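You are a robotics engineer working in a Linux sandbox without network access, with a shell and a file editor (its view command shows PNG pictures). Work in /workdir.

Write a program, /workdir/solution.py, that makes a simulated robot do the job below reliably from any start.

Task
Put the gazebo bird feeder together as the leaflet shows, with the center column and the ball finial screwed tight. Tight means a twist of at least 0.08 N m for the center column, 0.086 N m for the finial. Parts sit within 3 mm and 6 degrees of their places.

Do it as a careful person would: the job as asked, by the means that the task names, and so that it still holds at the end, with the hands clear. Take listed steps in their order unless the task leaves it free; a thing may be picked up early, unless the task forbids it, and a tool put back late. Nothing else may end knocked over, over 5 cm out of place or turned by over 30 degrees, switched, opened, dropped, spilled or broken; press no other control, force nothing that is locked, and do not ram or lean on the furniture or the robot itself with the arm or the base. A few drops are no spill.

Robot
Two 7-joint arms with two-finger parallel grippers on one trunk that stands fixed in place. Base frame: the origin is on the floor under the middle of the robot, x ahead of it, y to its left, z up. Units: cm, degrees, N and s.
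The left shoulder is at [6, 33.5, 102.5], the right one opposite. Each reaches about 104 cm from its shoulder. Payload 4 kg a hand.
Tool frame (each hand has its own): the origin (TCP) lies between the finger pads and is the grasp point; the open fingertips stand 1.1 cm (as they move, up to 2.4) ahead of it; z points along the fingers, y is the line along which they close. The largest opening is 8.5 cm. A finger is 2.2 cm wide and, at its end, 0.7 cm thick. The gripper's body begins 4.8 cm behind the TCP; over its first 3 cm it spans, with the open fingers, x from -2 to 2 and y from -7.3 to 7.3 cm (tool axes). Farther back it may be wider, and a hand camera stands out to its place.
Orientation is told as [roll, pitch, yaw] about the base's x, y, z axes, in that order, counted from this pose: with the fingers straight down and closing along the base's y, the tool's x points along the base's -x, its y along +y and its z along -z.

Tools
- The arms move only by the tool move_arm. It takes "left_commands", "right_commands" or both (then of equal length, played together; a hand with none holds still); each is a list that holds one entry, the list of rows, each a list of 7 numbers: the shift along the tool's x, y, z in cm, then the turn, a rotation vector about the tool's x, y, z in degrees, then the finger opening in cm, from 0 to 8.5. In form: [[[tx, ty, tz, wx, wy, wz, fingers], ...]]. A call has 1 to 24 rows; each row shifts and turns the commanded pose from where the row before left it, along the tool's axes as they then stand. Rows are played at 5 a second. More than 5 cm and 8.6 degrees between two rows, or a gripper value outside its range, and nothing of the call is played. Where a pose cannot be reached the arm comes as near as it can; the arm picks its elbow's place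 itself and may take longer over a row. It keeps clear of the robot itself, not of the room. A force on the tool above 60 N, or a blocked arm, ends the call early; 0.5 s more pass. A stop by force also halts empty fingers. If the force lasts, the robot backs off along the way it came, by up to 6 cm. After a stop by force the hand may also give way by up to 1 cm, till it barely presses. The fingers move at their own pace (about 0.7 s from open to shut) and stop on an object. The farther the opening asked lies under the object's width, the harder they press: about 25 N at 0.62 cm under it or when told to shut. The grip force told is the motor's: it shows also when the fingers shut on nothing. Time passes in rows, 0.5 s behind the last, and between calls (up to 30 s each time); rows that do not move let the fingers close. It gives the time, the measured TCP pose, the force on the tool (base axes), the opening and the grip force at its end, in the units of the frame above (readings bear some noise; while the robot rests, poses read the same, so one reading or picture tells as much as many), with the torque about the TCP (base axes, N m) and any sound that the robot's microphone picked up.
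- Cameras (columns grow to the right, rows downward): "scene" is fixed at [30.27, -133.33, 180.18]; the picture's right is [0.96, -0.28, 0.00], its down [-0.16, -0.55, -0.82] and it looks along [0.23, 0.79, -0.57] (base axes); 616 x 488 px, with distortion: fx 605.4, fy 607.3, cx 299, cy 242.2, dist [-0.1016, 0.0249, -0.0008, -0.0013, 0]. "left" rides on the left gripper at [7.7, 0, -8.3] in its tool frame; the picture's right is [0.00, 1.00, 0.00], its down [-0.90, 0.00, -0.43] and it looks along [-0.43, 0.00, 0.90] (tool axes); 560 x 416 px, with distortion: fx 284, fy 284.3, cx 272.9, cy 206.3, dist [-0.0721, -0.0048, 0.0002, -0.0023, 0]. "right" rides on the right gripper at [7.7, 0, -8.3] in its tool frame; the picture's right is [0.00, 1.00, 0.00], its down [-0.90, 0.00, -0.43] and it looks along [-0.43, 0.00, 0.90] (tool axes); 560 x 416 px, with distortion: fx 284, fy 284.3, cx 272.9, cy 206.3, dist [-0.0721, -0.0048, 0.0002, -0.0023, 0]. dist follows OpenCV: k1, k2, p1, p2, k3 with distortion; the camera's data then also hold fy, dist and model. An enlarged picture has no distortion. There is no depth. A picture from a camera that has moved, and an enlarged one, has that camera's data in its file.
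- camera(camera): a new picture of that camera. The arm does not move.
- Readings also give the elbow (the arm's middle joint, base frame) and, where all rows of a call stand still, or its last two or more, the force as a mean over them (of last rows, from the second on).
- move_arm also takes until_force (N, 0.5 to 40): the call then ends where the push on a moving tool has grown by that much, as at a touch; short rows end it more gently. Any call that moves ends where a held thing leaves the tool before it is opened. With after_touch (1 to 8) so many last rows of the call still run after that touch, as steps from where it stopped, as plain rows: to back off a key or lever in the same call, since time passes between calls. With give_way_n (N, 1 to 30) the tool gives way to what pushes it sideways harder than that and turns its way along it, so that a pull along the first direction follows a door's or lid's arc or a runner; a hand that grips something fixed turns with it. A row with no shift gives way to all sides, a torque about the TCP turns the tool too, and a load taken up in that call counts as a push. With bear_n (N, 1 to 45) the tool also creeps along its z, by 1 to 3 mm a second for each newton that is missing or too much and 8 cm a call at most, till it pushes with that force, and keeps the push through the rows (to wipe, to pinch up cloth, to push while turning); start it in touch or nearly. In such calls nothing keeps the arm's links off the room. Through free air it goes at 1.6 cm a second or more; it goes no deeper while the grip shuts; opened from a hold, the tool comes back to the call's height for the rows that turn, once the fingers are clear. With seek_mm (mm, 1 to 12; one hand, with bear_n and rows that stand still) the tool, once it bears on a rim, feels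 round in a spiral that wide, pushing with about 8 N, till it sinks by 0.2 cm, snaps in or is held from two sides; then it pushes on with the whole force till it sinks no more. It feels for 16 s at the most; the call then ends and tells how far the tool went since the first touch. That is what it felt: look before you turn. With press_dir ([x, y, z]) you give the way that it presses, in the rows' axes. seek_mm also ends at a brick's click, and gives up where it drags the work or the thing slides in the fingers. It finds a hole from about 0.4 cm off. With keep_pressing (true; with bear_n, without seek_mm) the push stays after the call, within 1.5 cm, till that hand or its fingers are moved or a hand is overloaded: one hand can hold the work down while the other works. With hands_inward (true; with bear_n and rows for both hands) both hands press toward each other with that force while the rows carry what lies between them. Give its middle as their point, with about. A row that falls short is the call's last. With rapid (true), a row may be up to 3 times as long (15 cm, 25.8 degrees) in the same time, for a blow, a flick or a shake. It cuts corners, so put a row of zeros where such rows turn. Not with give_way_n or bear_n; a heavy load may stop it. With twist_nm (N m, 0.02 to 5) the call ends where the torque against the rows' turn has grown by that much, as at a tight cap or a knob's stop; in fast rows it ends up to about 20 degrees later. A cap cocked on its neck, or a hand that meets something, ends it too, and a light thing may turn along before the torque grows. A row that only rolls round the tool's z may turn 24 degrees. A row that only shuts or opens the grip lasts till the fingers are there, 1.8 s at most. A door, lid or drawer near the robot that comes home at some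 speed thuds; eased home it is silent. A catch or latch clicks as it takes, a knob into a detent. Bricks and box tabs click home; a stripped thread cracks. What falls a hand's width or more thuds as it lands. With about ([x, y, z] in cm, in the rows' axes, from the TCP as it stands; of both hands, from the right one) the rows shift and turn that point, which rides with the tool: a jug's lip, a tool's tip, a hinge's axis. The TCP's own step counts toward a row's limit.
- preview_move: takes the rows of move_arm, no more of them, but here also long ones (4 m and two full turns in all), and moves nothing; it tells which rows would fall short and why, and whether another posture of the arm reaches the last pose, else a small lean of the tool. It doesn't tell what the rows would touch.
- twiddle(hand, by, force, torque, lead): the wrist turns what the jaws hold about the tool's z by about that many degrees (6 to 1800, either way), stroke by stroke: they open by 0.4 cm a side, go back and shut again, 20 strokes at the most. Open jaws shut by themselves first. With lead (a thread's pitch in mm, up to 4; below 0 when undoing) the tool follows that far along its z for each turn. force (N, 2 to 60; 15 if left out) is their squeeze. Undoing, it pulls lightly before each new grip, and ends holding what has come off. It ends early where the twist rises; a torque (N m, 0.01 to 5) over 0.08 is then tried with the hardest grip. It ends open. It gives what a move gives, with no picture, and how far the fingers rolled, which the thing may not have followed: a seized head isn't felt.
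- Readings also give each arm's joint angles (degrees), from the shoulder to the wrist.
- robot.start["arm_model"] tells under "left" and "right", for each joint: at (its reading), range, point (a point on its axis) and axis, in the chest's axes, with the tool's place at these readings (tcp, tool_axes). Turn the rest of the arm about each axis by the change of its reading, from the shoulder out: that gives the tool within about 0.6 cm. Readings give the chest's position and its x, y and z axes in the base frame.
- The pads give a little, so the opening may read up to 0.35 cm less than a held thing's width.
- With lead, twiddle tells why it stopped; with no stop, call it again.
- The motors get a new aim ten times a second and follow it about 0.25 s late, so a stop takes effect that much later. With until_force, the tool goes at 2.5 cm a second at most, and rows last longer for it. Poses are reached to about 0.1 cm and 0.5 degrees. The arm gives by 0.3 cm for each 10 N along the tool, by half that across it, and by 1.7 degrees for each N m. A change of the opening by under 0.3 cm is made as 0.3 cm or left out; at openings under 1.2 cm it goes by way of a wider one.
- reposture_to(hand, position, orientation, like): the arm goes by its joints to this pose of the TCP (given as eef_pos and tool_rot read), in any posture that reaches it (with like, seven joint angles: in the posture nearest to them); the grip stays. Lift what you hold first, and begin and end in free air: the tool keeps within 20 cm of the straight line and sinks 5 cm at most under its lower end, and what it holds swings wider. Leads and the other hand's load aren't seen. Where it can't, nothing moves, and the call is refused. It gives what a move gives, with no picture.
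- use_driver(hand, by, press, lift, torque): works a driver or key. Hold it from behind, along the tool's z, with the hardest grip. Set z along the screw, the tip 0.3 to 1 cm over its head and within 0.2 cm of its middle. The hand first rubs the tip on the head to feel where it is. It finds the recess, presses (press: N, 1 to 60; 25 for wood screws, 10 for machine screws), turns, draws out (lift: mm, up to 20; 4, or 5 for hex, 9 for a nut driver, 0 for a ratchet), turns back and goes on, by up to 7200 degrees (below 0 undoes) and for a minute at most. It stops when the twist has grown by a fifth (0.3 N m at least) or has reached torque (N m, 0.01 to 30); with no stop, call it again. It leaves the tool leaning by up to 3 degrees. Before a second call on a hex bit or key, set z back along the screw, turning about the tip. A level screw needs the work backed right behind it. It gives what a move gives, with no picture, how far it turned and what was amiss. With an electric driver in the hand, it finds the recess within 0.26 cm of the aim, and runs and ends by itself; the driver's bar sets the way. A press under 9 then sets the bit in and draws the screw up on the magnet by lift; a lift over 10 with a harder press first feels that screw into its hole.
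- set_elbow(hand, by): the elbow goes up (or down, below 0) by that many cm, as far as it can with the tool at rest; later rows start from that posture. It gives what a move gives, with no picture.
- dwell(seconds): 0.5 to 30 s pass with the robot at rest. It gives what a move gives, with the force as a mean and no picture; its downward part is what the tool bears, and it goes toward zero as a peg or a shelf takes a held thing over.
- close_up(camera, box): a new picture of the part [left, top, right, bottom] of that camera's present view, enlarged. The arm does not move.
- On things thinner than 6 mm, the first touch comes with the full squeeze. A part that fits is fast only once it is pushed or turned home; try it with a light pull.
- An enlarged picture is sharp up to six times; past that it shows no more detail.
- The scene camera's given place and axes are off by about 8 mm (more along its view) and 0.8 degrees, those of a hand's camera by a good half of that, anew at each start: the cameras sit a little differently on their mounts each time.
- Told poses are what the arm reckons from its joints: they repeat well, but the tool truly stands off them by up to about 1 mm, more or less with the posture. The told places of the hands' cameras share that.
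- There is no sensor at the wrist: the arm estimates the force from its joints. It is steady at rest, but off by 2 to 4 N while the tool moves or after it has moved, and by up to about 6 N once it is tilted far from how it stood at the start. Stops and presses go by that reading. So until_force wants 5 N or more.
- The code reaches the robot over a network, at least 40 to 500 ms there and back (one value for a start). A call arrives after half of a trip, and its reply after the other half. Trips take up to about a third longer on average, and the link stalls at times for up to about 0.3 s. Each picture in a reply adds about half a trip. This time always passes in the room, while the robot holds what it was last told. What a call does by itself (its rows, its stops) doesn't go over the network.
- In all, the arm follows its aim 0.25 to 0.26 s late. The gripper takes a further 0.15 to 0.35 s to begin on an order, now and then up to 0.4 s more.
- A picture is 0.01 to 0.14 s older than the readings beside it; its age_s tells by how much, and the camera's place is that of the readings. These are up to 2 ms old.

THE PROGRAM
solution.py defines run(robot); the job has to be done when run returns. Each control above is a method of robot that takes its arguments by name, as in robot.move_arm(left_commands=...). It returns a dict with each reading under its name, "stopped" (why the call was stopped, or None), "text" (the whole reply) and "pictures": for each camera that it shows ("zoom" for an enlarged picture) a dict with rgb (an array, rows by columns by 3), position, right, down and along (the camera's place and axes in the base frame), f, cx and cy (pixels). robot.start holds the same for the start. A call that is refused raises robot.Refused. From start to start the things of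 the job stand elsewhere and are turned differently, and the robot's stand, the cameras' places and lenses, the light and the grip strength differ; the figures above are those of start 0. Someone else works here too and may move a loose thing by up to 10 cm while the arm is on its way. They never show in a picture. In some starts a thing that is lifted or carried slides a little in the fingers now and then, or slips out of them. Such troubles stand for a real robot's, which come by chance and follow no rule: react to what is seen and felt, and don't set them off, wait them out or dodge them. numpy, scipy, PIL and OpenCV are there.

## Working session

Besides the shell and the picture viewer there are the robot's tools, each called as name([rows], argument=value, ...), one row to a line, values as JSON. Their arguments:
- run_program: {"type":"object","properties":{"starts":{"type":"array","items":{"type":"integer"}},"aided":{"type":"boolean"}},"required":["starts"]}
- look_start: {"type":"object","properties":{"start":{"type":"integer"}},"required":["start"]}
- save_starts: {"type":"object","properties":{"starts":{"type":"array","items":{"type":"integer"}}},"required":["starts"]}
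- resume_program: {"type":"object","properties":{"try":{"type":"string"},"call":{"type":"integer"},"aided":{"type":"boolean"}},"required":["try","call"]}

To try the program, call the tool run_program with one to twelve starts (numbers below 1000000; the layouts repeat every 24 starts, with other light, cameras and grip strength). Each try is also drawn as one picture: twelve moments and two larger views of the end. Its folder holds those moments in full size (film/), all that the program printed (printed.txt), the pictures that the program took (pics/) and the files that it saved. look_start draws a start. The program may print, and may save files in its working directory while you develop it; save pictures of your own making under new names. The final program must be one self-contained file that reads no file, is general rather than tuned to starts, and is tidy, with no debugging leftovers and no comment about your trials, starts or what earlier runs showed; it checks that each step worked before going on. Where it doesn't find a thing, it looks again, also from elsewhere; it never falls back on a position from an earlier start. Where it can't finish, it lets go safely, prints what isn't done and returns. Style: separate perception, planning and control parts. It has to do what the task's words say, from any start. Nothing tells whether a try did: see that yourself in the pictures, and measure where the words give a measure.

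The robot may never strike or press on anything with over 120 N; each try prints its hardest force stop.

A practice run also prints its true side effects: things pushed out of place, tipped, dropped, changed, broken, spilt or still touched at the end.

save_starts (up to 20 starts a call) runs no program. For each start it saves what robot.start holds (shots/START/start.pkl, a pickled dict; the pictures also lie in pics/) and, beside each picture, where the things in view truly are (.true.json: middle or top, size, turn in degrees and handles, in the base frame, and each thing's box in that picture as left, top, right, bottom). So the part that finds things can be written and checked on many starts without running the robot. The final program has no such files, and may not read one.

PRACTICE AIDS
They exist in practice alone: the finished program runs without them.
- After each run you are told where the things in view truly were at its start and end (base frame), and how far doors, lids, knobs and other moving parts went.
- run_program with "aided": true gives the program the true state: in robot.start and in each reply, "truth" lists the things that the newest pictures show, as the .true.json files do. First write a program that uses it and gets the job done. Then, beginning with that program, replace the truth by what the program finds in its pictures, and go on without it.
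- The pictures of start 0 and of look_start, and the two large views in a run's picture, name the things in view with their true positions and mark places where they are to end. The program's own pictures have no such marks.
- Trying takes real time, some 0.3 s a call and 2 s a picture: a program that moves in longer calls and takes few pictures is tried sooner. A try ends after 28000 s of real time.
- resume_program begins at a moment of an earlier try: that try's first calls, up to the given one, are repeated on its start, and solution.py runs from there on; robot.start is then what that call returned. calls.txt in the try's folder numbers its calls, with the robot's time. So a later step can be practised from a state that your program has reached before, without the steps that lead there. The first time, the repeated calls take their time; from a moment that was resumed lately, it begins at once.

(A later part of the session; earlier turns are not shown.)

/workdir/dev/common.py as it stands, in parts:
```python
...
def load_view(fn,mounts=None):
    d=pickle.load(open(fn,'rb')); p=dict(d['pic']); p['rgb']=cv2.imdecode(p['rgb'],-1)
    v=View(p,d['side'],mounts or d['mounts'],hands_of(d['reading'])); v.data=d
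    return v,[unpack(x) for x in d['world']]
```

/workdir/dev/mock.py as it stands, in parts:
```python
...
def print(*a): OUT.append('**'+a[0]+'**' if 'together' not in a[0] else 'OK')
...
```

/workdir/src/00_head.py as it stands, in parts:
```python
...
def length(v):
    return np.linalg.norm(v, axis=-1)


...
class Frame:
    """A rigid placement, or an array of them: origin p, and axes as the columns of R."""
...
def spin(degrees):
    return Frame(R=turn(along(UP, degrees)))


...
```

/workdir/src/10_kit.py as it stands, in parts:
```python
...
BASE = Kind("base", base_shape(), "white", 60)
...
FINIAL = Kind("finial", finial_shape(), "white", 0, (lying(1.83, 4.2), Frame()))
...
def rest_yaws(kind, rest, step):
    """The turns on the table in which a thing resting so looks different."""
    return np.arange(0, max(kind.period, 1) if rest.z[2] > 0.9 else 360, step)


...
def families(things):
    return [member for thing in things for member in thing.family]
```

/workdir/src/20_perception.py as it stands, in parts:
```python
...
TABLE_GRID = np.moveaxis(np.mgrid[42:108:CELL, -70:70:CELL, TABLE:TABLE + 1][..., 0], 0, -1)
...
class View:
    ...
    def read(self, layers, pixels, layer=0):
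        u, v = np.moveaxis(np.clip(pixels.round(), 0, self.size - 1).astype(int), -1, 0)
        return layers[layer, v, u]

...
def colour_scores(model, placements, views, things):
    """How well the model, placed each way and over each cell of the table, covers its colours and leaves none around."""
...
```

run_program(starts=[0,3,7,8,10,11,25,29], aided=true)

```text
start 0: the program ran to its end; ended at 1580 s after 835 calls; force stops 0; side effects: none; picture: runs/021_start0/film.png
truly, at the start (base frame, cm): feeder base middle [74.7, -1.3, 75.3], turned 176.0 degrees; gazebo post middle [54.4, 23.5, 80.0], turned -98.0 degrees; gazebo post middle [53.8, 19.1, 80.0], turned -98.0 degrees; gazebo post middle [53.2, 14.7, 80.0], turned -98.0 degrees; shingle roof middle [73.4, 36.1, 78.7], turned -88.0 degrees; gazebo post middle [58.6, 22.9, 80.0], turned -98.0 degrees; gazebo post middle [58.0, 18.5, 80.0], turned -98.0 degrees; gazebo post middle [57.4, 14.2, 80.0], turned -98.0 degrees; eave ring middle [76.8, -27.2, 74.7], turned 37.0 degrees; seed tube middle [74.1, 13.5, 78.8], turned 118.0 degrees; gazebo railing middle [55.1, -10.7, 77.3], turned -86.0 degrees; gazebo railing middle [55.5, -16.9, 77.3], turned -86.0 degrees; gazebo railing middle [55.9, -23.1, 77.3], turned -86.0 degrees; gazebo railing middle [59.5, -10.4, 77.3], turned -86.0 degrees; gazebo railing middle [59.9, -16.6, 77.3], turned -86.0 degrees; gazebo railing middle [60.3, -22.8, 77.3], turned -86.0 degrees
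truly, at the end (base frame, cm): feeder base middle [70.2, -1.9, 75.3], turned -87.0 degrees; gazebo post middle [76.6, -5.2, 80.6], turned -28.0 degrees; gazebo post middle [64.2, -5.8, 80.6], turned -132.0 degrees; gazebo post middle [69.9, 5.3, 80.6], turned 168.0 degrees; shingle roof middle [70.2, -2.0, 90.1], turned -87.0 degrees; gazebo post middle [76.2, 2.0, 80.6], turned -87.0 degrees; gazebo post middle [70.5, -9.1, 80.6], turned -133.0 degrees; gazebo post middle [63.8, 1.4, 80.6], turned -147.0 degrees; eave ring middle [70.2, -1.8, 85.5], turned 33.0 degrees; seed tube middle [70.2, -1.9, 80.0], turned 79.0 degrees; gazebo railing middle [76.4, -1.6, 77.9], turned -87.0 degrees; gazebo railing middle [73.6, -7.1, 77.9], turned -147.0 degrees; gazebo railing middle [66.8, 3.3, 77.9], turned -147.0 degrees; gazebo railing middle [63.9, -2.2, 77.9], turned -87.0 degrees; gazebo railing middle [67.3, -7.5, 77.9], turned -27.0 degrees; gazebo railing middle [73.1, 3.7, 77.9], turned 153.0 degrees
The bird feeder is put together.

start 3: the program ran to its end; ended at 1550 s after 774 calls; force stops 0; side effects: none; picture: runs/021_start3/film.png
truly, at the start (base frame, cm): feeder base middle [68.1, 0.2, 75.3], turned -94.0 degrees; gazebo post middle [56.6, 29.1, 80.0], turned -96.0 degrees; gazebo post middle [56.1, 24.8, 80.0], turned -96.0 degrees; gazebo post middle [55.7, 20.4, 80.0], turned -96.0 degrees; shingle roof middle [76.4, 24.5, 78.7], turned 2.0 degrees; gazebo post middle [60.8, 28.7, 80.0], turned -96.0 degrees; gazebo post middle [60.3, 24.3, 80.0], turned -96.0 degrees; gazebo post middle [59.9, 20.0, 80.0], turned -96.0 degrees; eave ring middle [77.8, -33.6, 74.7], turned 161.0 degrees; seed tube middle [84.0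, -17.6, 78.8], turned -40.0 degrees; gazebo railing middle [54.1, -18.6, 77.3], turned -98.0 degrees; gazebo railing middle [53.2, -24.7, 77.3], turned -98.0 degrees; gazebo railing middle [52.2, -30.8, 77.3], turned -98.0 degrees; gazebo railing middle [58.4, -19.2, 77.3], turned -98.0 degrees; gazebo railing middle [57.5, -25.3, 77.3], turned -98.0 degrees; gazebo railing middle [56.6, -31.5, 77.3], turned -98.0 degrees
truly, at the end (base frame, cm): feeder base middle [64.1, -4.7, 75.3], turned 66.0 degrees; gazebo post middle [71.3, -4.0, 80.6], turned -99.0 degrees; gazebo post middle [59.9, 1.1, 80.6], turned -145.0 degrees; gazebo post middle [61.1, -11.3, 80.6], turned -39.0 degrees; shingle roof middle [64.2, -4.6, 90.1], turned 66.0 degrees; gazebo post middle [67.1, 1.9, 80.6], turned -100.0 degrees; gazebo post middle [56.9, -5.4, 80.6], turned -100.0 degrees; gazebo post middle [68.3, -10.6, 80.6], turned -99.0 degrees; eave ring middle [64.2, -4.7, 85.5], turned -174.0 degrees; seed tube middle [64.1, -4.7, 80.0], turned -4.0 degrees; gazebo railing middle [63.5, 1.5, 77.9], turned 6.0 degrees; gazebo railing middle [64.8, -10.9, 77.9], turned 6.0 degrees; gazebo railing middle [58.4, -2.2, 77.9], turned -114.0 degrees; gazebo railing middle [69.9, -7.2, 77.9], turned -114.0 degrees; gazebo railing middle [59.1, -8.4, 77.9], turned 126.0 degrees; gazebo railing middle [69.2, -1.0, 77.9], turned 126.0 degrees
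Looking again, as the finial is not where it was.
The bird feeder is put together.

start 7: the program ran to its end; ended at 1713 s after 820 calls; force stops 0; side effects: none; picture: runs/021_start7/film.png
truly, at the start (base frame, cm): feeder base middle [72.6, 7.0, 75.3], turned 86.0 degrees; gazebo post middle [59.0, 32.8, 80.0], turned -90.0 degrees; gazebo post middle [59.0, 28.4, 80.0], turned -90.0 degrees; gazebo post middle [58.9, 24.0, 80.0], turned -90.0 degrees; shingle roof middle [88.5, 39.7, 78.7], turned 111.0 degrees; gazebo post middle [63.2, 32.8, 80.0], turned -90.0 degrees; gazebo post middle [63.2, 28.4, 80.0], turned -90.0 degrees; gazebo post middle [63.1, 24.0, 80.0], turned -90.0 degrees; eave ring middle [78.8, -29.2, 74.7], turned -163.0 degrees; seed tube middle [73.9, -13.6, 78.8], turned 52.0 degrees; gazebo railing middle [57.1, -12.3, 77.3], turned -79.0 degrees; gazebo railing middle [58.3, -18.4, 77.3], turned -79.0 degrees; gazebo railing middle [59.5, -24.5, 77.3], turned -79.0 degrees; gazebo railing middle [61.4, -11.5, 77.3], turned -79.0 degrees; gazebo railing middle [62.6, -17.6, 77.3], turned -79.0 degrees; gazebo railing middle [63.8, -23.7, 77.3], turned -79.0 degrees
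truly, at the end (base frame, cm): feeder base middle [66.8, 6.1, 75.3], turned -25.0 degrees; gazebo post middle [67.5, -1.1, 80.6], turned 5.0 degrees; gazebo post middle [72.7, 10.2, 80.6], turned 80.0 degrees; gazebo post middle [60.3, 9.2, 80.6], turned -85.0 degrees; shingle roof middle [66.8, 6.1, 90.1], turned -145.0 degrees; gazebo post middle [73.4, 3.1, 80.6], turned 5.0 degrees; gazebo post middle [66.2, 13.3, 80.6], turned 35.0 degrees; gazebo post middle [60.9, 1.9, 80.6], turned 4.0 degrees; eave ring middle [66.7, 6.1, 85.5], turned -25.0 degrees; seed tube middle [66.9, 6.1, 80.0], turned 165.0 degrees; gazebo railing middle [64.2, 0.5, 77.9], turned 155.0 degrees; gazebo railing middle [70.4, 1.0, 77.9], turned 35.0 degrees; gazebo railing middle [60.6, 5.6, 77.9], turned -85.0 degrees; gazebo railing middle [69.5, 11.8, 77.9], turned 155.0 degrees; gazebo railing middle [63.2, 11.2, 77.9], turned 35.0 degrees; gazebo railing middle [73.0, 6.7, 77.9], turned -85.0 degrees
Looking again, as a stroke of the screwing failed.
Looking again, as the base is nowhere to be seen.
Looking again, as the base is nowhere to be seen.
", line 1770, in g
    out=f(self,*a,**k)
  File "solution.py", line 1437, in take_stock
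    raise Mishap(f"the {self.missing[0].kind.name} is nowhere to be seen")
          ~~~~~~^^^^^^^^^^^^^^^^^^^^^^^^^^^^^^^^^^^^^^^^^^^^^^^^^^^^^^^^^^
  File "solution.py", line 1779, in mi
    if DEV[k]>3: raise RuntimeError('dev abort')
                 ^^^^^^^^^^^^^^^^^^^^^^^^^^^^^^^
RuntimeError: dev abort

start 8: the program ran to its end; ended at 2071 s after 829 calls; force stops 0; side effects: none; picture: runs/021_start8/film.png
truly, at the start (base frame, cm): feeder base middle [68.9, 10.4, 75.3], turned -87.0 degrees; gazebo post middle [54.5, 38.0, 80.0], turned -98.0 degrees; gazebo post middle [53.9, 33.7, 80.0], turned -98.0 degrees; gazebo post middle [53.3, 29.3, 80.0], turned -98.0 degrees; shingle roof middle [74.9, 49.5, 78.7], turned 75.0 degrees; gazebo post middle [58.6, 37.5, 80.0], turned -98.0 degrees; gazebo post middle [58.1, 33.1, 80.0], turned -98.0 degrees; gazebo post middle [57.5, 28.7, 80.0], turned -98.0 degrees; eave ring middle [81.8, -30.2, 74.7], turned -20.0 degrees; seed tube middle [70.6, -9.7, 78.8], turned -70.0 degrees; gazebo railing middle [57.4, -9.6, 77.3], turned -103.0 degrees; gazebo railing middle [56.0, -15.6, 77.3], turned -103.0 degrees; gazebo railing middle [54.6, -21.7, 77.3], turned -103.0 degrees; gazebo railing middle [61.7, -10.5, 77.3], turned -103.0 degrees; gazebo railing middle [60.3, -16.6, 77.3], turned -103.0 degrees; gazebo railing middle [58.9, -22.6, 77.3], turned -103.0 degrees
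truly, at the end (base frame, cm): feeder base middle [63.5, 7.5, 75.3], turned -84.0 degrees; gazebo post middle [70.1, 4.6, 80.6], turned 126.0 degrees; gazebo post middle [69.3, 11.8, 80.6], turned 126.0 degrees; gazebo post middle [56.9, 10.4, 80.6], turned -158.0 degrees; shingle roof middle [63.5, 7.6, 90.1], turned -84.0 degrees; gazebo post middle [64.3, 0.3, 80.6], turned 96.0 degrees; gazebo post middle [62.8, 14.7, 80.6], turned 126.0 degrees; gazebo post middle [57.7, 3.3, 80.6], turned 126.0 degrees; eave ring middle [63.5, 7.6, 85.5], turned 156.0 degrees; seed tube middle [63.4, 7.5, 80.0], turned 151.0 degrees; gazebo railing middle [69.7, 8.1, 77.9], turned -84.0 degrees; gazebo railing middle [57.3, 6.9, 77.9], turned -84.0 degrees; gazebo railing middle [66.0, 13.3, 77.9], turned 156.0 degrees; gazebo railing middle [61.0, 1.8, 77.9], turned 156.0 degrees; gazebo railing middle [59.8, 12.5, 77.9], turned 36.0 degrees; gazebo railing middle [67.1, 2.5, 77.9], turned 36.0 degrees
Looking again, as the fingers did not close on the base.
Looking again, as a stroke of the screwing failed.
Looking again, as the finial is nowhere to be seen.
Looking again, as the finial is nowhere to be seen.
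", line 1770, in g
    out=f(self,*a,**k)
  File "solution.py", line 1437, in take_stock
    raise Mishap(f"the {self.missing[0].kind.name} is nowhere to be seen")
          ~~~~~~^^^^^^^^^^^^^^^^^^^^^^^^^^^^^^^^^^^^^^^^^^^^^^^^^^^^^^^^^^
  File "solution.py", line 1779, in mi
    if DEV[k]>3: raise RuntimeError('dev abort')
                 ^^^^^^^^^^^^^^^^^^^^^^^^^^^^^^^
RuntimeError: dev abort

start 10: the program ran to its end; ended at 1650 s after 746 calls; force stops 0; side effects: none; picture: runs/021_start10/film.png
truly, at the start (base frame, cm): feeder base middle [71.8, 8.9, 75.3], turned 178.0 degrees; gazebo post middle [55.5, 35.5, 80.0], turned -62.0 degrees; gazebo post middle [57.6, 31.6, 80.0], turned -62.0 degrees; gazebo post middle [59.6, 27.7, 80.0], turned -62.0 degrees; shingle roof middle [81.0, 48.1, 78.7], turned -175.0 degrees; gazebo post middle [59.1, 37.5, 80.0], turned -62.0 degrees; gazebo post middle [61.2, 33.6, 80.0], turned -62.0 degrees; gazebo post middle [63.3, 29.8, 80.0], turned -62.0 degrees; eave ring middle [78.2, -29.6, 74.7], turned 0.0 degrees; seed tube middle [77.9, -13.9, 78.8], turned -142.0 degrees; gazebo railing middle [52.8, -8.5, 77.3], turned -86.0 degrees; gazebo railing middle [53.3, -14.7, 77.3], turned -86.0 degrees; gazebo railing middle [53.7, -20.9, 77.3], turned -86.0 degrees; gazebo railing middle [57.2, -8.2, 77.3], turned -86.0 degrees; gazebo railing middle [57.7, -14.4, 77.3], turned -86.0 degrees; gazebo railing middle [58.1, -20.6, 77.3], turned -86.0 degrees
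truly, at the end (base frame, cm): feeder base middle [61.0, 6.9, 75.3], turned 117.0 degrees; gazebo post middle [64.3, 0.5, 80.6], turned 162.0 degrees; gazebo post middle [64.9, 13.0, 80.6], turned 162.0 degrees; gazebo post middle [57.7, 13.4, 80.6], turned 162.0 degrees; shingle roof middle [61.0, 7.0, 90.1], turned -2.0 degrees; gazebo post middle [57.1, 0.9, 80.6], turned 147.0 degrees; gazebo post middle [68.2, 6.6, 80.6], turned 177.0 degrees; gazebo post middle [53.8, 7.3, 80.6], turned 147.0 degrees; eave ring middle [60.9, 6.9, 85.5], turned 177.0 degrees; seed tube middle [61.0, 6.9, 80.0], turned 94.0 degrees; gazebo railing middle [60.7, 0.7, 77.9], turned 178.0 degrees; gazebo railing middle [61.2, 13.2, 77.9], turned 178.0 degrees; gazebo railing middle [66.5, 9.8, 77.9], turned 118.0 degrees; gazebo railing middle [55.7, 10.3, 77.9], turned -122.0 degrees; gazebo railing middle [55.4, 4.0, 77.9], turned 117.0 degrees; gazebo railing middle [66.3, 3.6, 77.9], turned 58.0 degrees
The bird feeder is put together.

start 11: the program ran to its end; ended at 1607 s after 756 calls; force stops 0; side effects: none; picture: runs/021_start11/film.png
truly, at the start (base frame, cm): feeder base middle [74.5, 7.8, 75.3], turned -175.0 degrees; gazebo post middle [53.7, 31.2, 80.0], turned -94.0 degrees; gazebo post middle [53.4, 26.8, 80.0], turned -94.0 degrees; gazebo post middle [53.1, 22.4, 80.0], turned -94.0 degrees; shingle roof middle [76.9, 36.7, 78.7], turned -60.0 degrees; gazebo post middle [57.9, 30.9, 80.0], turned -94.0 degrees; gazebo post middle [57.6, 26.5, 80.0], turned -94.0 degrees; gazebo post middle [57.3, 22.1, 80.0], turned -94.0 degrees; eave ring middle [77.6, -33.8, 74.7], turned -157.0 degrees; seed tube middle [76.7, -8.0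, 78.8], turned -30.0 degrees; gazebo railing middle [52.9, -13.9, 77.3], turned -81.0 degrees; gazebo railing middle [53.8, -20.0, 77.3], turned -81.0 degrees; gazebo railing middle [54.8, -26.1, 77.3], turned -81.0 degrees; gazebo railing middle [57.2, -13.2, 77.3], turned -81.0 degrees; gazebo railing middle [58.2, -19.3, 77.3], turned -81.0 degrees; gazebo railing middle [59.1, -25.4, 77.3], turned -81.0 degrees
truly, at the end (base frame, cm): feeder base middle [61.9, 1.4, 75.3], turned 4.0 degrees; gazebo post middle [57.8, 7.4, 80.6], turned -147.0 degrees; gazebo post middle [58.7, -5.1, 80.6], turned -71.0 degrees; gazebo post middle [65.1, 7.9, 80.6], turned -131.0 degrees; shingle roof middle [61.9, 1.4, 90.1], turned -116.0 degrees; gazebo post middle [54.7, 0.9, 80.6], turned -131.0 degrees; gazebo post middle [65.9, -4.6, 80.6], turned -132.0 degrees; gazebo post middle [69.0, 1.8, 80.6], turned 124.0 degrees; eave ring middle [61.8, 1.4, 85.5], turned -176.0 degrees; seed tube middle [61.8, 1.3, 80.0], turned -37.0 degrees; gazebo railing middle [67.0, 4.9, 77.9], turned -56.0 degrees; gazebo railing middle [61.4, 7.6, 77.9], turned 4.0 degrees; gazebo railing middle [56.7, -2.2, 77.9], turned 124.0 degrees; gazebo railing middle [62.4, -4.9, 77.9], turned 4.0 degrees; gazebo railing middle [67.5, -1.3, 77.9], turned -116.0 degrees; gazebo railing middle [56.2, 4.1, 77.9], turned -116.0 degrees
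The bird feeder is put together.

start 25: the program ran to its end; ended at 1552 s after 785 calls; force stops 0; side effects: none; picture: runs/021_start25/film.png
truly, at the start (base frame, cm): feeder base middle [76.0, -10.3, 75.3], turned -173.0 degrees; gazebo post middle [53.2, 19.4, 80.0], turned -93.0 degrees; gazebo post middle [52.9, 15.0, 80.0], turned -93.0 degrees; gazebo post middle [52.7, 10.6, 80.0], turned -93.0 degrees; shingle roof middle [76.3, 20.5, 78.7], turned 20.0 degrees; gazebo post middle [57.4, 19.1, 80.0], turned -93.0 degrees; gazebo post middle [57.1, 14.7, 80.0], turned -93.0 degrees; gazebo post middle [56.9, 10.3, 80.0], turned -93.0 degrees; eave ring middle [68.3, -48.5, 74.7], turned -15.0 degrees; seed tube middle [70.2, -33.7, 78.8], turned -8.0 degrees; gazebo railing middle [55.9, -17.2, 77.3], turned -103.0 degrees; gazebo railing middle [54.6, -23.2, 77.3], turned -103.0 degrees; gazebo railing middle [53.2, -29.3, 77.3], turned -103.0 degrees; gazebo railing middle [60.2, -18.2, 77.3], turned -103.0 degrees; gazebo railing middle [58.9, -24.2, 77.3], turned -103.0 degrees; gazebo railing middle [57.5, -30.3, 77.3], turned -103.0 degrees
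truly, at the end (base frame, cm): feeder base middle [65.7, -3.4, 75.3], turned 102.0 degrees; gazebo post middle [67.2, -10.5, 80.6], turned 178.0 degrees; gazebo post middle [71.0, 1.4, 80.6], turned 143.0 degrees; gazebo post middle [60.3, -8.3, 80.6], turned 132.0 degrees; shingle roof middle [65.6, -3.5, 90.1], turned -78.0 degrees; gazebo post middle [72.5, -5.7, 80.6], turned 178.0 degrees; gazebo post middle [64.2, 3.6, 80.6], turned 162.0 degrees; gazebo post middle [58.8, -1.2, 80.6], turned -153.0 degrees; eave ring middle [65.7, -3.5, 85.5], turned -78.0 degrees; seed tube middle [65.6, -3.5, 80.0], turned -86.0 degrees; gazebo railing middle [71.8, -2.0, 77.9], turned -78.0 degrees; gazebo railing middle [59.6, -4.8, 77.9], turned -78.0 degrees; gazebo railing middle [67.5, 2.6, 77.9], turned 162.0 degrees; gazebo railing middle [63.8, -9.4, 77.9], turned 162.0 degrees; gazebo railing middle [61.5, 1.2, 77.9], turned 42.0 degrees; gazebo railing middle [69.9, -8.1, 77.9], turned 42.0 degrees
The bird feeder is put together.

start 29: the program ran to its end; ended at 1467 s after 740 calls; force stops 0; side effects: none; picture: runs/021_start29/film.png
truly, at the start (base frame, cm): feeder base middle [71.6, 5.1, 75.3], turned -1.0 degrees; gazebo post middle [53.6, 31.3, 80.0], turned -79.0 degrees; gazebo post middle [54.4, 27.0, 80.0], turned -79.0 degrees; gazebo post middle [55.2, 22.7, 80.0], turned -79.0 degrees; shingle roof middle [84.6, 35.6, 78.7], turned -50.0 degrees; gazebo post middle [57.7, 32.1, 80.0], turned -79.0 degrees; gazebo post middle [58.5, 27.8, 80.0], turned -79.0 degrees; gazebo post middle [59.4, 23.5, 80.0], turned -79.0 degrees; eave ring middle [73.8, -31.3, 74.7], turned 93.0 degrees; seed tube middle [77.6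, -15.4, 78.8], turned -160.0 degrees; gazebo railing middle [53.1, -13.8, 77.3], turned -76.0 degrees; gazebo railing middle [54.5, -19.8, 77.3], turned -76.0 degrees; gazebo railing middle [56.0, -25.8, 77.3], turned -76.0 degrees; gazebo railing middle [57.3, -12.8, 77.3], turned -76.0 degrees; gazebo railing middle [58.8, -18.8, 77.3], turned -76.0 degrees; gazebo railing middle [60.3, -24.8, 77.3], turned -76.0 degrees
truly, at the end (base frame, cm): feeder base middle [61.4, 4.6, 75.3], turned -66.0 degrees; gazebo post middle [57.1, -1.2, 80.6], turned 36.0 degrees; gazebo post middle [68.5, 3.8, 80.6], turned 26.0 degrees; gazebo post middle [54.2, 5.4, 80.6], turned 23.0 degrees; shingle roof middle [61.3, 4.7, 90.1], turned 54.0 degrees; gazebo post middle [64.3, -1.9, 80.6], turned 9.0 degrees; gazebo post middle [65.7, 10.5, 80.6], turned 38.0 degrees; gazebo post middle [58.5, 11.3, 80.6], turned 9.0 degrees; eave ring middle [61.4, 4.6, 85.5], turned -126.0 degrees; seed tube middle [61.4, 4.7, 80.0], turned -35.0 degrees; gazebo railing middle [56.3, 8.3, 77.9], turned 54.0 degrees; gazebo railing middle [62.0, 10.8, 77.9], turned -6.0 degrees; gazebo railing middle [60.7, -1.6, 77.9], turned -6.0 degrees; gazebo railing middle [55.6, 2.1, 77.9], turned 114.0 degrees; gazebo railing middle [66.4, 1.0, 77.9], turned 54.0 degrees; gazebo railing middle [67.1, 7.2, 77.9], turned 114.0 degrees
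The bird feeder is put together.
```

```bash
cd /workdir; for s in 7 8; do n=$(grep -n "MISHAP a stroke" runs/021_start$s/log.txt | head -1 | cut -d: -f1); sed -n "$((n-9)),$((n+1))p" runs/021_start$s/log.txt | cut -c1-250; tail -n +$n runs/021_start$s/log.txt | grep "confirm\|find\|MISH" | head -12 | cut -c1-150; grep "INSPECT fin" runs/021_start$s/log.txt; done
```

```text
685    l 1r [65.59  8.91 98.28] -90/29.6/0.0 F [1. 1. 1.] Tz -0.04 g 4.84 0 q [  0  46 -19  58 -16  71  82] t 1384.9  
686    l 19r [65.35  8.29 98.59] 45/30.1/-0.1 F [-0. -1.  2.] Tz -0.06 g 4.84 0 q [ 57  50  49  60  -8  70 -67] t 1389.3  
687    l 1r [65.35  8.21 98.55] 45/30.1/0.0 F [ 3. -1.  0.] Tz -0.05 g 3.07 18 q [ 57  50  49  60  -8  70 -67] t 1391.6  
688    l 18r [65.42  9.09 98.3 ] -90/29.9/-0.2 F [-2.  2.  0.] Tz 0.08 g 3.04 17 q [ -1  46 -20  58 -16  71  82] t 1395.8  
689    l 1r [65.54  8.98 98.34] -90/29.9/-0.2 F [ 0.  1. -0.] Tz 0.16 g 4.8 0 q [ -1  46 -20  58 -16  71  82] t 1397.0  
690    l 19r [65.26  8.53 98.58] 45/30.1/-0.5 F [-0.  3.  2.] Tz -0.04 g 4.87 1 q [ 57  49  49  61  -8  69 -68] t 1401.4  
691    l 1r [65.39  8.31 98.56] 45/30.2/0.3 F [-1.  4.  2.] Tz -0.09 g 4.87 2 q [ 56  50  49  59  -7  71 -68] t 1402.1  
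692    l 1r [65.46  8.3  98.67] 45/30.2/0.3 F [-2.  2.  4.] Tz 0.04 g 3.04 18 q [ 56  50  49  59  -7  71 -67] t 1404.1  
693    l 18r [65.71  9.04 98.09] -83/29.9/-0.3 F [ 1.  4. -0.] Tz 0.21 g 2.29 1 q [  0  44 -18  63 -17  65  76] t 1408.7 stopped in row 18 (left hand): the held thing left the tool 
!!! MISHAP a stroke of the screwing failed | call 693
# recover | call 693 real 1902
!!! MISHAP a stroke of the screwing failed | call 693
  confirm base [65.69  8.57 74.08] yaw 48.9 lean [ 0.  -0.1] 0.14/2477 ERR [-1.11  2.47  0.08] yaw 13.9 truetilt 0
  confirm railing rack [ 60.39 -17.91  73.93] yaw 100.9 lean [-0.  0.] 0.85/688 
  confirm post rack [61.03 28.54 74.01] yaw -90.4 lean [ 0. -0.] 0.84/470 
  confirm finial [65.71  8.51 94.76] yaw 48.9 lean [-0.2  0.1] 0.09/229 
  find base [ 79.25 -49.81  73.99] yaw 8.3 lean [-0.  0.] 0.006915629322268326 ERR [ 12.45 -55.91  -0.01] yaw -26.7 truetilt 0
  confirm finial [55.39 -1.71 75.85] yaw -52.1 lean [-45.1 -35.1] 0.02/365 
  confirm finial [ 79.25 -49.81  95.29] yaw 8.3 lean [-0.  0.] 0.00/0 
  find finial [107.67   4.33  74.02] yaw -2.8 lean [-0.  0.] 0.16243654822335024 
  find base [ 93.46 -54.97  74.01] yaw -0.6 lean [0. 0.] 0.02833530106257379 ERR [ 26.66 -61.07   0.01] yaw 24.4 truetilt 0
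  confirm finial [55.3  -1.75 75.84] yaw -52.2 lean [-45.1 -35. ] 0.03/481 
  confirm finial [ 93.46 -54.97  95.31] yaw -0.6 lean [0. 0.] 0.00/0 
  INSPECT finial [-0.029, 0.076, 0.595] [-0.1  0.2 -0.3]
  INSPECT finial [-0.003, 0.079, 0.369] [ 0.3  0.1 -0.2]
  INSPECT finial [0.007, 0.064, 0.173] [ 0.1  0.1 -0.2]
  INSPECT finial [-0.027, 0.072, 0.085] [0.2 0.2 0.1]
  INSPECT finial [-0.075, -0.016, -0.037] [ 0.  -0.1 -0.3]
  INSPECT finial [-0.016, 0.003, -0.027] [-0.3 -0.  -0. ]
691    l 1r [63.13 10.09 98.38] -90/30.0/-0.1 F [ 3. -3. -1.] Tz -0.37 g 4.8 0 q [  4  41  -6  66 -27  71  90] t 1681.1  
692    l 19r [62.92  9.24 98.5 ] 45/30.3/0.0 F [ 4.  1. -4.] Tz 0.1 g 4.8 0 q [ 64  51  62  67 -17  68 -61] t 1685.8  
693    l 1r [62.93  9.22 98.51] 45/30.3/0.0 F [ 5. -1. -4.] Tz 0.19 g 3.08 18 q [ 64  51  62  67 -17  68 -61] t 1688.2  
694    l 18r [63.03 10.05 98.33] -90/30.0/0.1 F [-0.  1. -1.] Tz -0.06 g 3.04 18 q [  5  41  -5  66 -28  70  90] t 1692.8  
695    l 1r [63.13  9.99 98.35] -90/30.0/0.1 F [ 3. -1. -2.] Tz -0.28 g 4.8 0 q [  5  41  -5  66 -28  70  90] t 1694.5  
696    l 19r [62.87  9.55 98.63] 45/30.4/-0.2 F [ 2.  4. -4.] Tz 0.29 g 4.84 1 q [ 64  50  62  68 -17  68 -61] t 1699.4  
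697    l 1r [63.03  9.37 98.61] 45/30.0/0.1 F [ 1.  5. -3.] Tz 0.13 g 4.88 2 q [ 64  51  62  67 -17  68 -61] t 1700.5  
698    l 1r [63.    9.35 98.65] 45/29.9/0.0 F [-0.  6. -1.] Tz 0.18 g 3.08 21 q [ 64  50  61  67 -17  68 -60] t 1702.1  
699    l 18r [63.37 10.01 98.26] -90/29.7/-0.3 F [ 3. -0. -3.] Tz -0.13 g 2.05 1 q [  5  42  -5  65 -27  72  90] t 1706.8 stopped in row 18 (left hand): the held thing left the tool 
!!! MISHAP a stroke of the screwing failed | call 699
# recover | call 699 real 2142
!!! MISHAP a stroke of the screwing failed | call 699
  confirm railing rack [ 58.24 -16.17  74.04] yaw 77.3 lean [-0.  0.] 0.86/724 
  confirm post rack [56.01 33.2  74.06] yaw -96.8 lean [ 0. -0.] 0.83/379 
  confirm finial [63.4   9.71 94.85] yaw 47.5 lean [0.  0.1] 0.21/190 
  confirm base [63.22  9.62 74.16] yaw 46.1 lean [-0.1 -0. ] 0.14/2493 ERR [-0.28  2.12  0.16] yaw 10.1 truetilt 0
  find base [ 88.23 -46.81  73.99] yaw 28.7 lean [0. 0.] 0.03050397877984085 ERR [ 24.73 -54.31  -0.01] yaw -7.3 truetilt 0
  confirm finial [55.98 57.92 74.  ] yaw -0.0 lean [ 0. -0.] 0.00/65 
  confirm finial [ 88.24 -46.79  95.29] yaw 28.7 lean [0. 0.] 0.00/18 
  find finial [88.79 -9.98 75.81] yaw -2.1 lean [ -2.1 -57.1] 0.2 
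  find base [ 92.55 -55.8   74.  ] yaw 30.3 lean [-0. -0.] 0.06083916083916084 ERR [ 29.05 -63.3   -0.  ] yaw -5.7 truetilt 0
  confirm finial [56.05 57.93 74.  ] yaw -0.0 lean [-0. -0.] 0.02/193 
  confirm finial [ 92.58 -55.8   95.3 ] yaw 30.3 lean [-0. -0.] 0.00/3 
  INSPECT finial [0.1, 0.067, 0.559] [-0.  -0.   0.4]
  INSPECT finial [0.062, 0.051, 0.346] [-0.1  0.1  0. ]
  INSPECT finial [0.046, 0.087, 0.188] [-0.1  0.1  0.7]
  INSPECT finial [0.056, 0.081, 0.067] [-0.4  0.2  1.1]
  INSPECT finial [0.057, 0.025, -0.028] [0.  0.1 1.5]
```

```bash
cd /workdir; wc -l /tmp/mock1.txt; grep -c " OK " /tmp/mock1.txt; grep "\*\*\|Error\|stretch" /tmp/mock1.txt | sed 's/Looking again, as //g; s/\(\(rai\|pos\)-[lr][0-9]* \)\{3,\}/.. /g' | cut -c1-260; grep -c ROOM /tmp/mock1.txt
```

```text
46 /tmp/mock1.txt
45
7 [79.  3.] [65.  1.]   [aside] fin-l4 bas-l0 col-l0 sw120 tub-r1 .. **the right hand has no clear way.** .. rin-r1 roo-l1 fin-r1 sw120 OK 67s
20 [71. -3.] [63. -7.]   [aside] fin-r5 bas-r0 col-l0 sw135 tub-r1 rai-l6 **the left hand has no clear way.** .. rin-r1 roo-l1 fin-r0 sw135 OK 64s
23 [71.  3.] [64.  6.]   [aside] bas-l0 col-l0 sw105 tub-r1 .. rin-r2 roo-l1 [ROOM] [aside] [aside] **no hand can bring the finial to its seat.** [ROOM] [aside] [aside] **no hand can bring the finial to its seat.** [ROOM] [aside] [aside] **no hand can bring th
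24 [75. -2.] [61. -2.]   [aside] fin-r4 **the right hand has no clear way.** [PUTDOWN]  bas-l0 col-l0 sw120 tub-r1 .. rin-r2 roo-l1 fin-r1 sw120 OK 75s
28 [79.  6.] [72. 14.]   [aside] fin-l6 bas-l0 col-l0 sw120 tub-r1 [ROOM] bas-l0 .. [ROOM] [aside] .. **the right hand has no clear way.** pos-l4 rin-r2 roo-l1 fin-l1 sw90 OK 85s
34 [74. -9.] [66. -9.]   [aside] fin-r5 bas-r0 col-l0 sw105 tub-r1 .. **the left hand has no clear way.** **the left hand has no clear way.** **the left hand has no clear way.** rai-r3 rai-r3 [ROOM] [aside] .. rin-r2 roo-l1 fin-l1 sw120 OK 83s
38 [75.  3.] [66.  2.]   [aside] fin-l5 bas-l0 col-l0 sw120 tub-r1 rai-r2 rai-r6 **the right hand has no clear way.** .. rin-r1 roo-l1 fin-l1 sw120 OK 81s
41 [72. 17.] [63. 16.]   [aside] fin-r5 bas-l0 col-l0 sw150 tub-r1 .. **the right hand has no clear way.** .. rin-r2 roo-l1 fin-r1 sw120 OK 62s
9
```

```bash
cd /workdir; pgrep -f mock.py; tail -1 /tmp/mock1.txt | cut -c1-60; pkill -f mock.py; n=$(grep -n "MISHAP a stroke" runs/021_start7/log.txt | head -1 | cut -d: -f1); tail -n +$n runs/021_start7/log.txt | grep "look\|^#\|reach" | cut -c1-150 | head -24 | tr '\n' ';'; cat > /tmp/fb.py <<'E'
exec(open('/workdir/dev/common.py').read())
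fs=[f for f in sorted(glob.glob('/workdir/runs/021_start7/v*.pkl')) if int(f[-8:-4])>693][:12]
V=[load_view(f) for f in fs]; W=V[0][1]; views=[v for v,_ in V]
for v in views: v.mounts=views[0].mounts
base=next(t for t in W if t.kind is BASE); others=[t for t in W if t.kind not in(BASE,FINIAL)]
yaws=rest_yaws(BASE,Frame(),7.5); c=colour_scores(base,spin(yaws),views[:6],families(others)); G=TABLE_GRID.reshape(-1,3)
i=length(G[:,:2]-(66.8,6.1)).argmin(); print(c[:,i],c.max(),G[c.max(0).argmax()])
ims=[cv2.resize(np.clip(v.rgb,0,255).astype(np.uint8),(320,236)) for v in views]
Image.fromarray(np.vstack([np.hstack(ims[i:i+3]) for i in range(0,12,3)])).save('/workdir/m1.png')
E
python3 /tmp/fb.py
```

```text
4656
51 [71. 11.] [67. 18.]   [aside] fin-l4 bas-l0 col-l0 sw120 
# recover | call 693 real 1902;701    r set_elbow [ 49.88 -37.91 109.99] -115/-25.2/-0.1 F [-0. -1. -0.] Tz 0.02 g 8.53 0 q [ -8  15  21  85 -31  84 -82] t 1424.4  [('right hand out;703    look l 271.6;705    look l 271.6;707    look l 271.6;711    look r 271.6;713    look r 271.6;715    look r 271.6;718    r set_elbow [ 50.01 -37.96 109.99] -115/-24.7/0.0 F [-0. -1.  1.] Tz -0.01 g 8.53 0 q [ -7  15  22  85 -31  84 -82] t 1463.4  [('right hand out;# take_stock | call 718 real 1942;721    look l 271.6;723    look l 271.6;725    look l 271.6;728    l set_elbow [ 49.94  37.94 109.88] 115/-25.2/0.3 F [0. 1. 1.] Tz 0.02 g 8.53 0 q [ -7  16  23  85 -31  84 -82] t 1489.9  [('left hand out of re;731    look r 271.6;733    look r 271.6;735    look r 271.6;738    r set_elbow [ 49.97 -37.93 109.97] -115/-24.8/0.1 F [-1.  1.  1.] Tz -0.06 g 8.53 0 q [ -2  16  29  85 -32  85 -80] t 1512.2  [('right hand out;# recover | call 738 real 1981;740    l set_elbow [ 49.95  37.94 109.98] 115/-25.2/0.3 F [-1.  1.  0.] Tz -0.01 g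 8.53 0 q [ -7  16  23  85 -31  84 -82] t 1520.0  [('left hand out o;742    r set_elbow [ 49.99 -37.95 110.08] -115/-24.8/0.1 F [-2.  1.  1.] Tz -0.19 g 8.53 0 q [ -2  16  29  85 -32  85 -80] t 1521.7  [('right hand out;744    look l 271.6;746    look l 271.6;748    look l 271.6;[0.09 0.07 0.1  0.1  0.11 0.12 0.12 0.12] 0.2718908 [ 79.5 -50.   74. ]
```

View /workdir/m1.png

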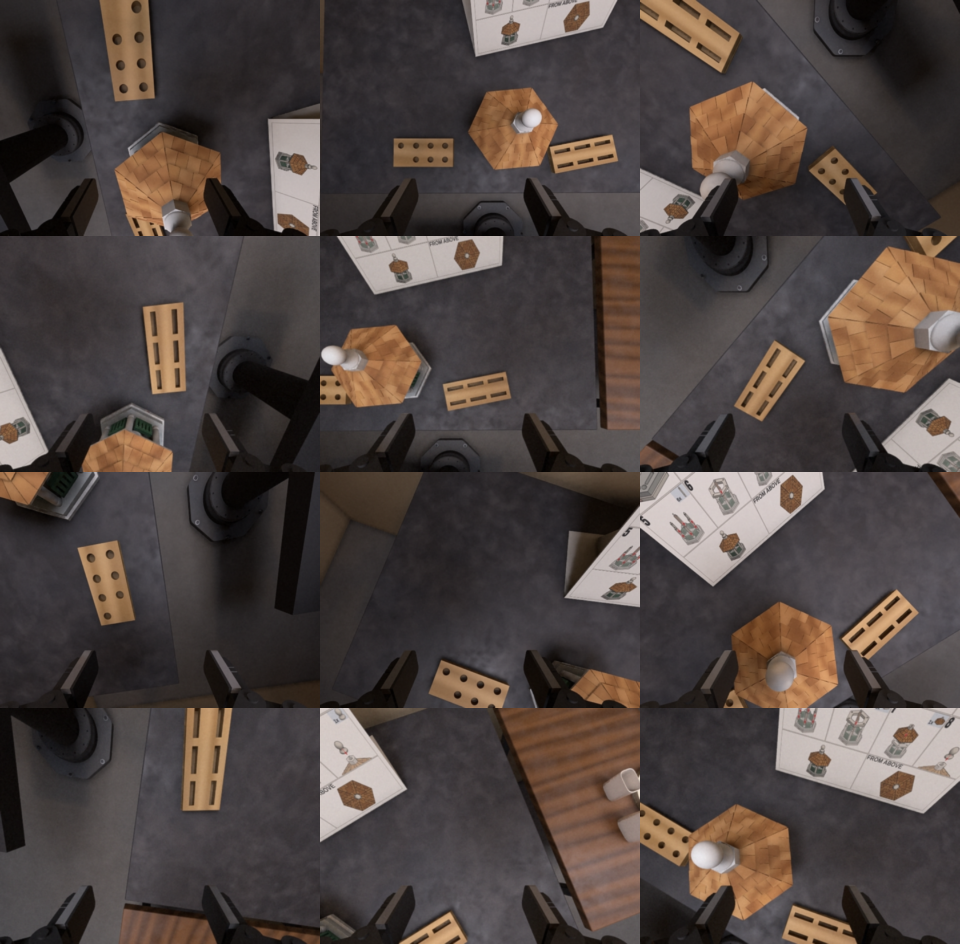

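```bash
cd /workdir && ls && wc -l src/*.py && cat mk.sh
```

```text
__pycache__
dev
kin0.py
lib0.py
m1.png
m2.png
m3.png
mk.sh
mont.py
pics
pk.py
runs
shots
solution.py
src
start0
tests
tr.py
  248 src/00_head.py
  153 src/10_kit.py
  327 src/20_perception.py
  424 src/30_planning.py
  200 src/40_control.py
  365 src/50_job.py
 1717 total
#!/bin/bash
# mk.sh -> final; mk.sh dev [extra.py]
cd /workdir; cat src/[0-9]*.py > solution.py
[ "$1" = dev ] && cat dev/tail.py $2 >> solution.py
python3 -m py_compile solution.py && wc -l solution.py
```

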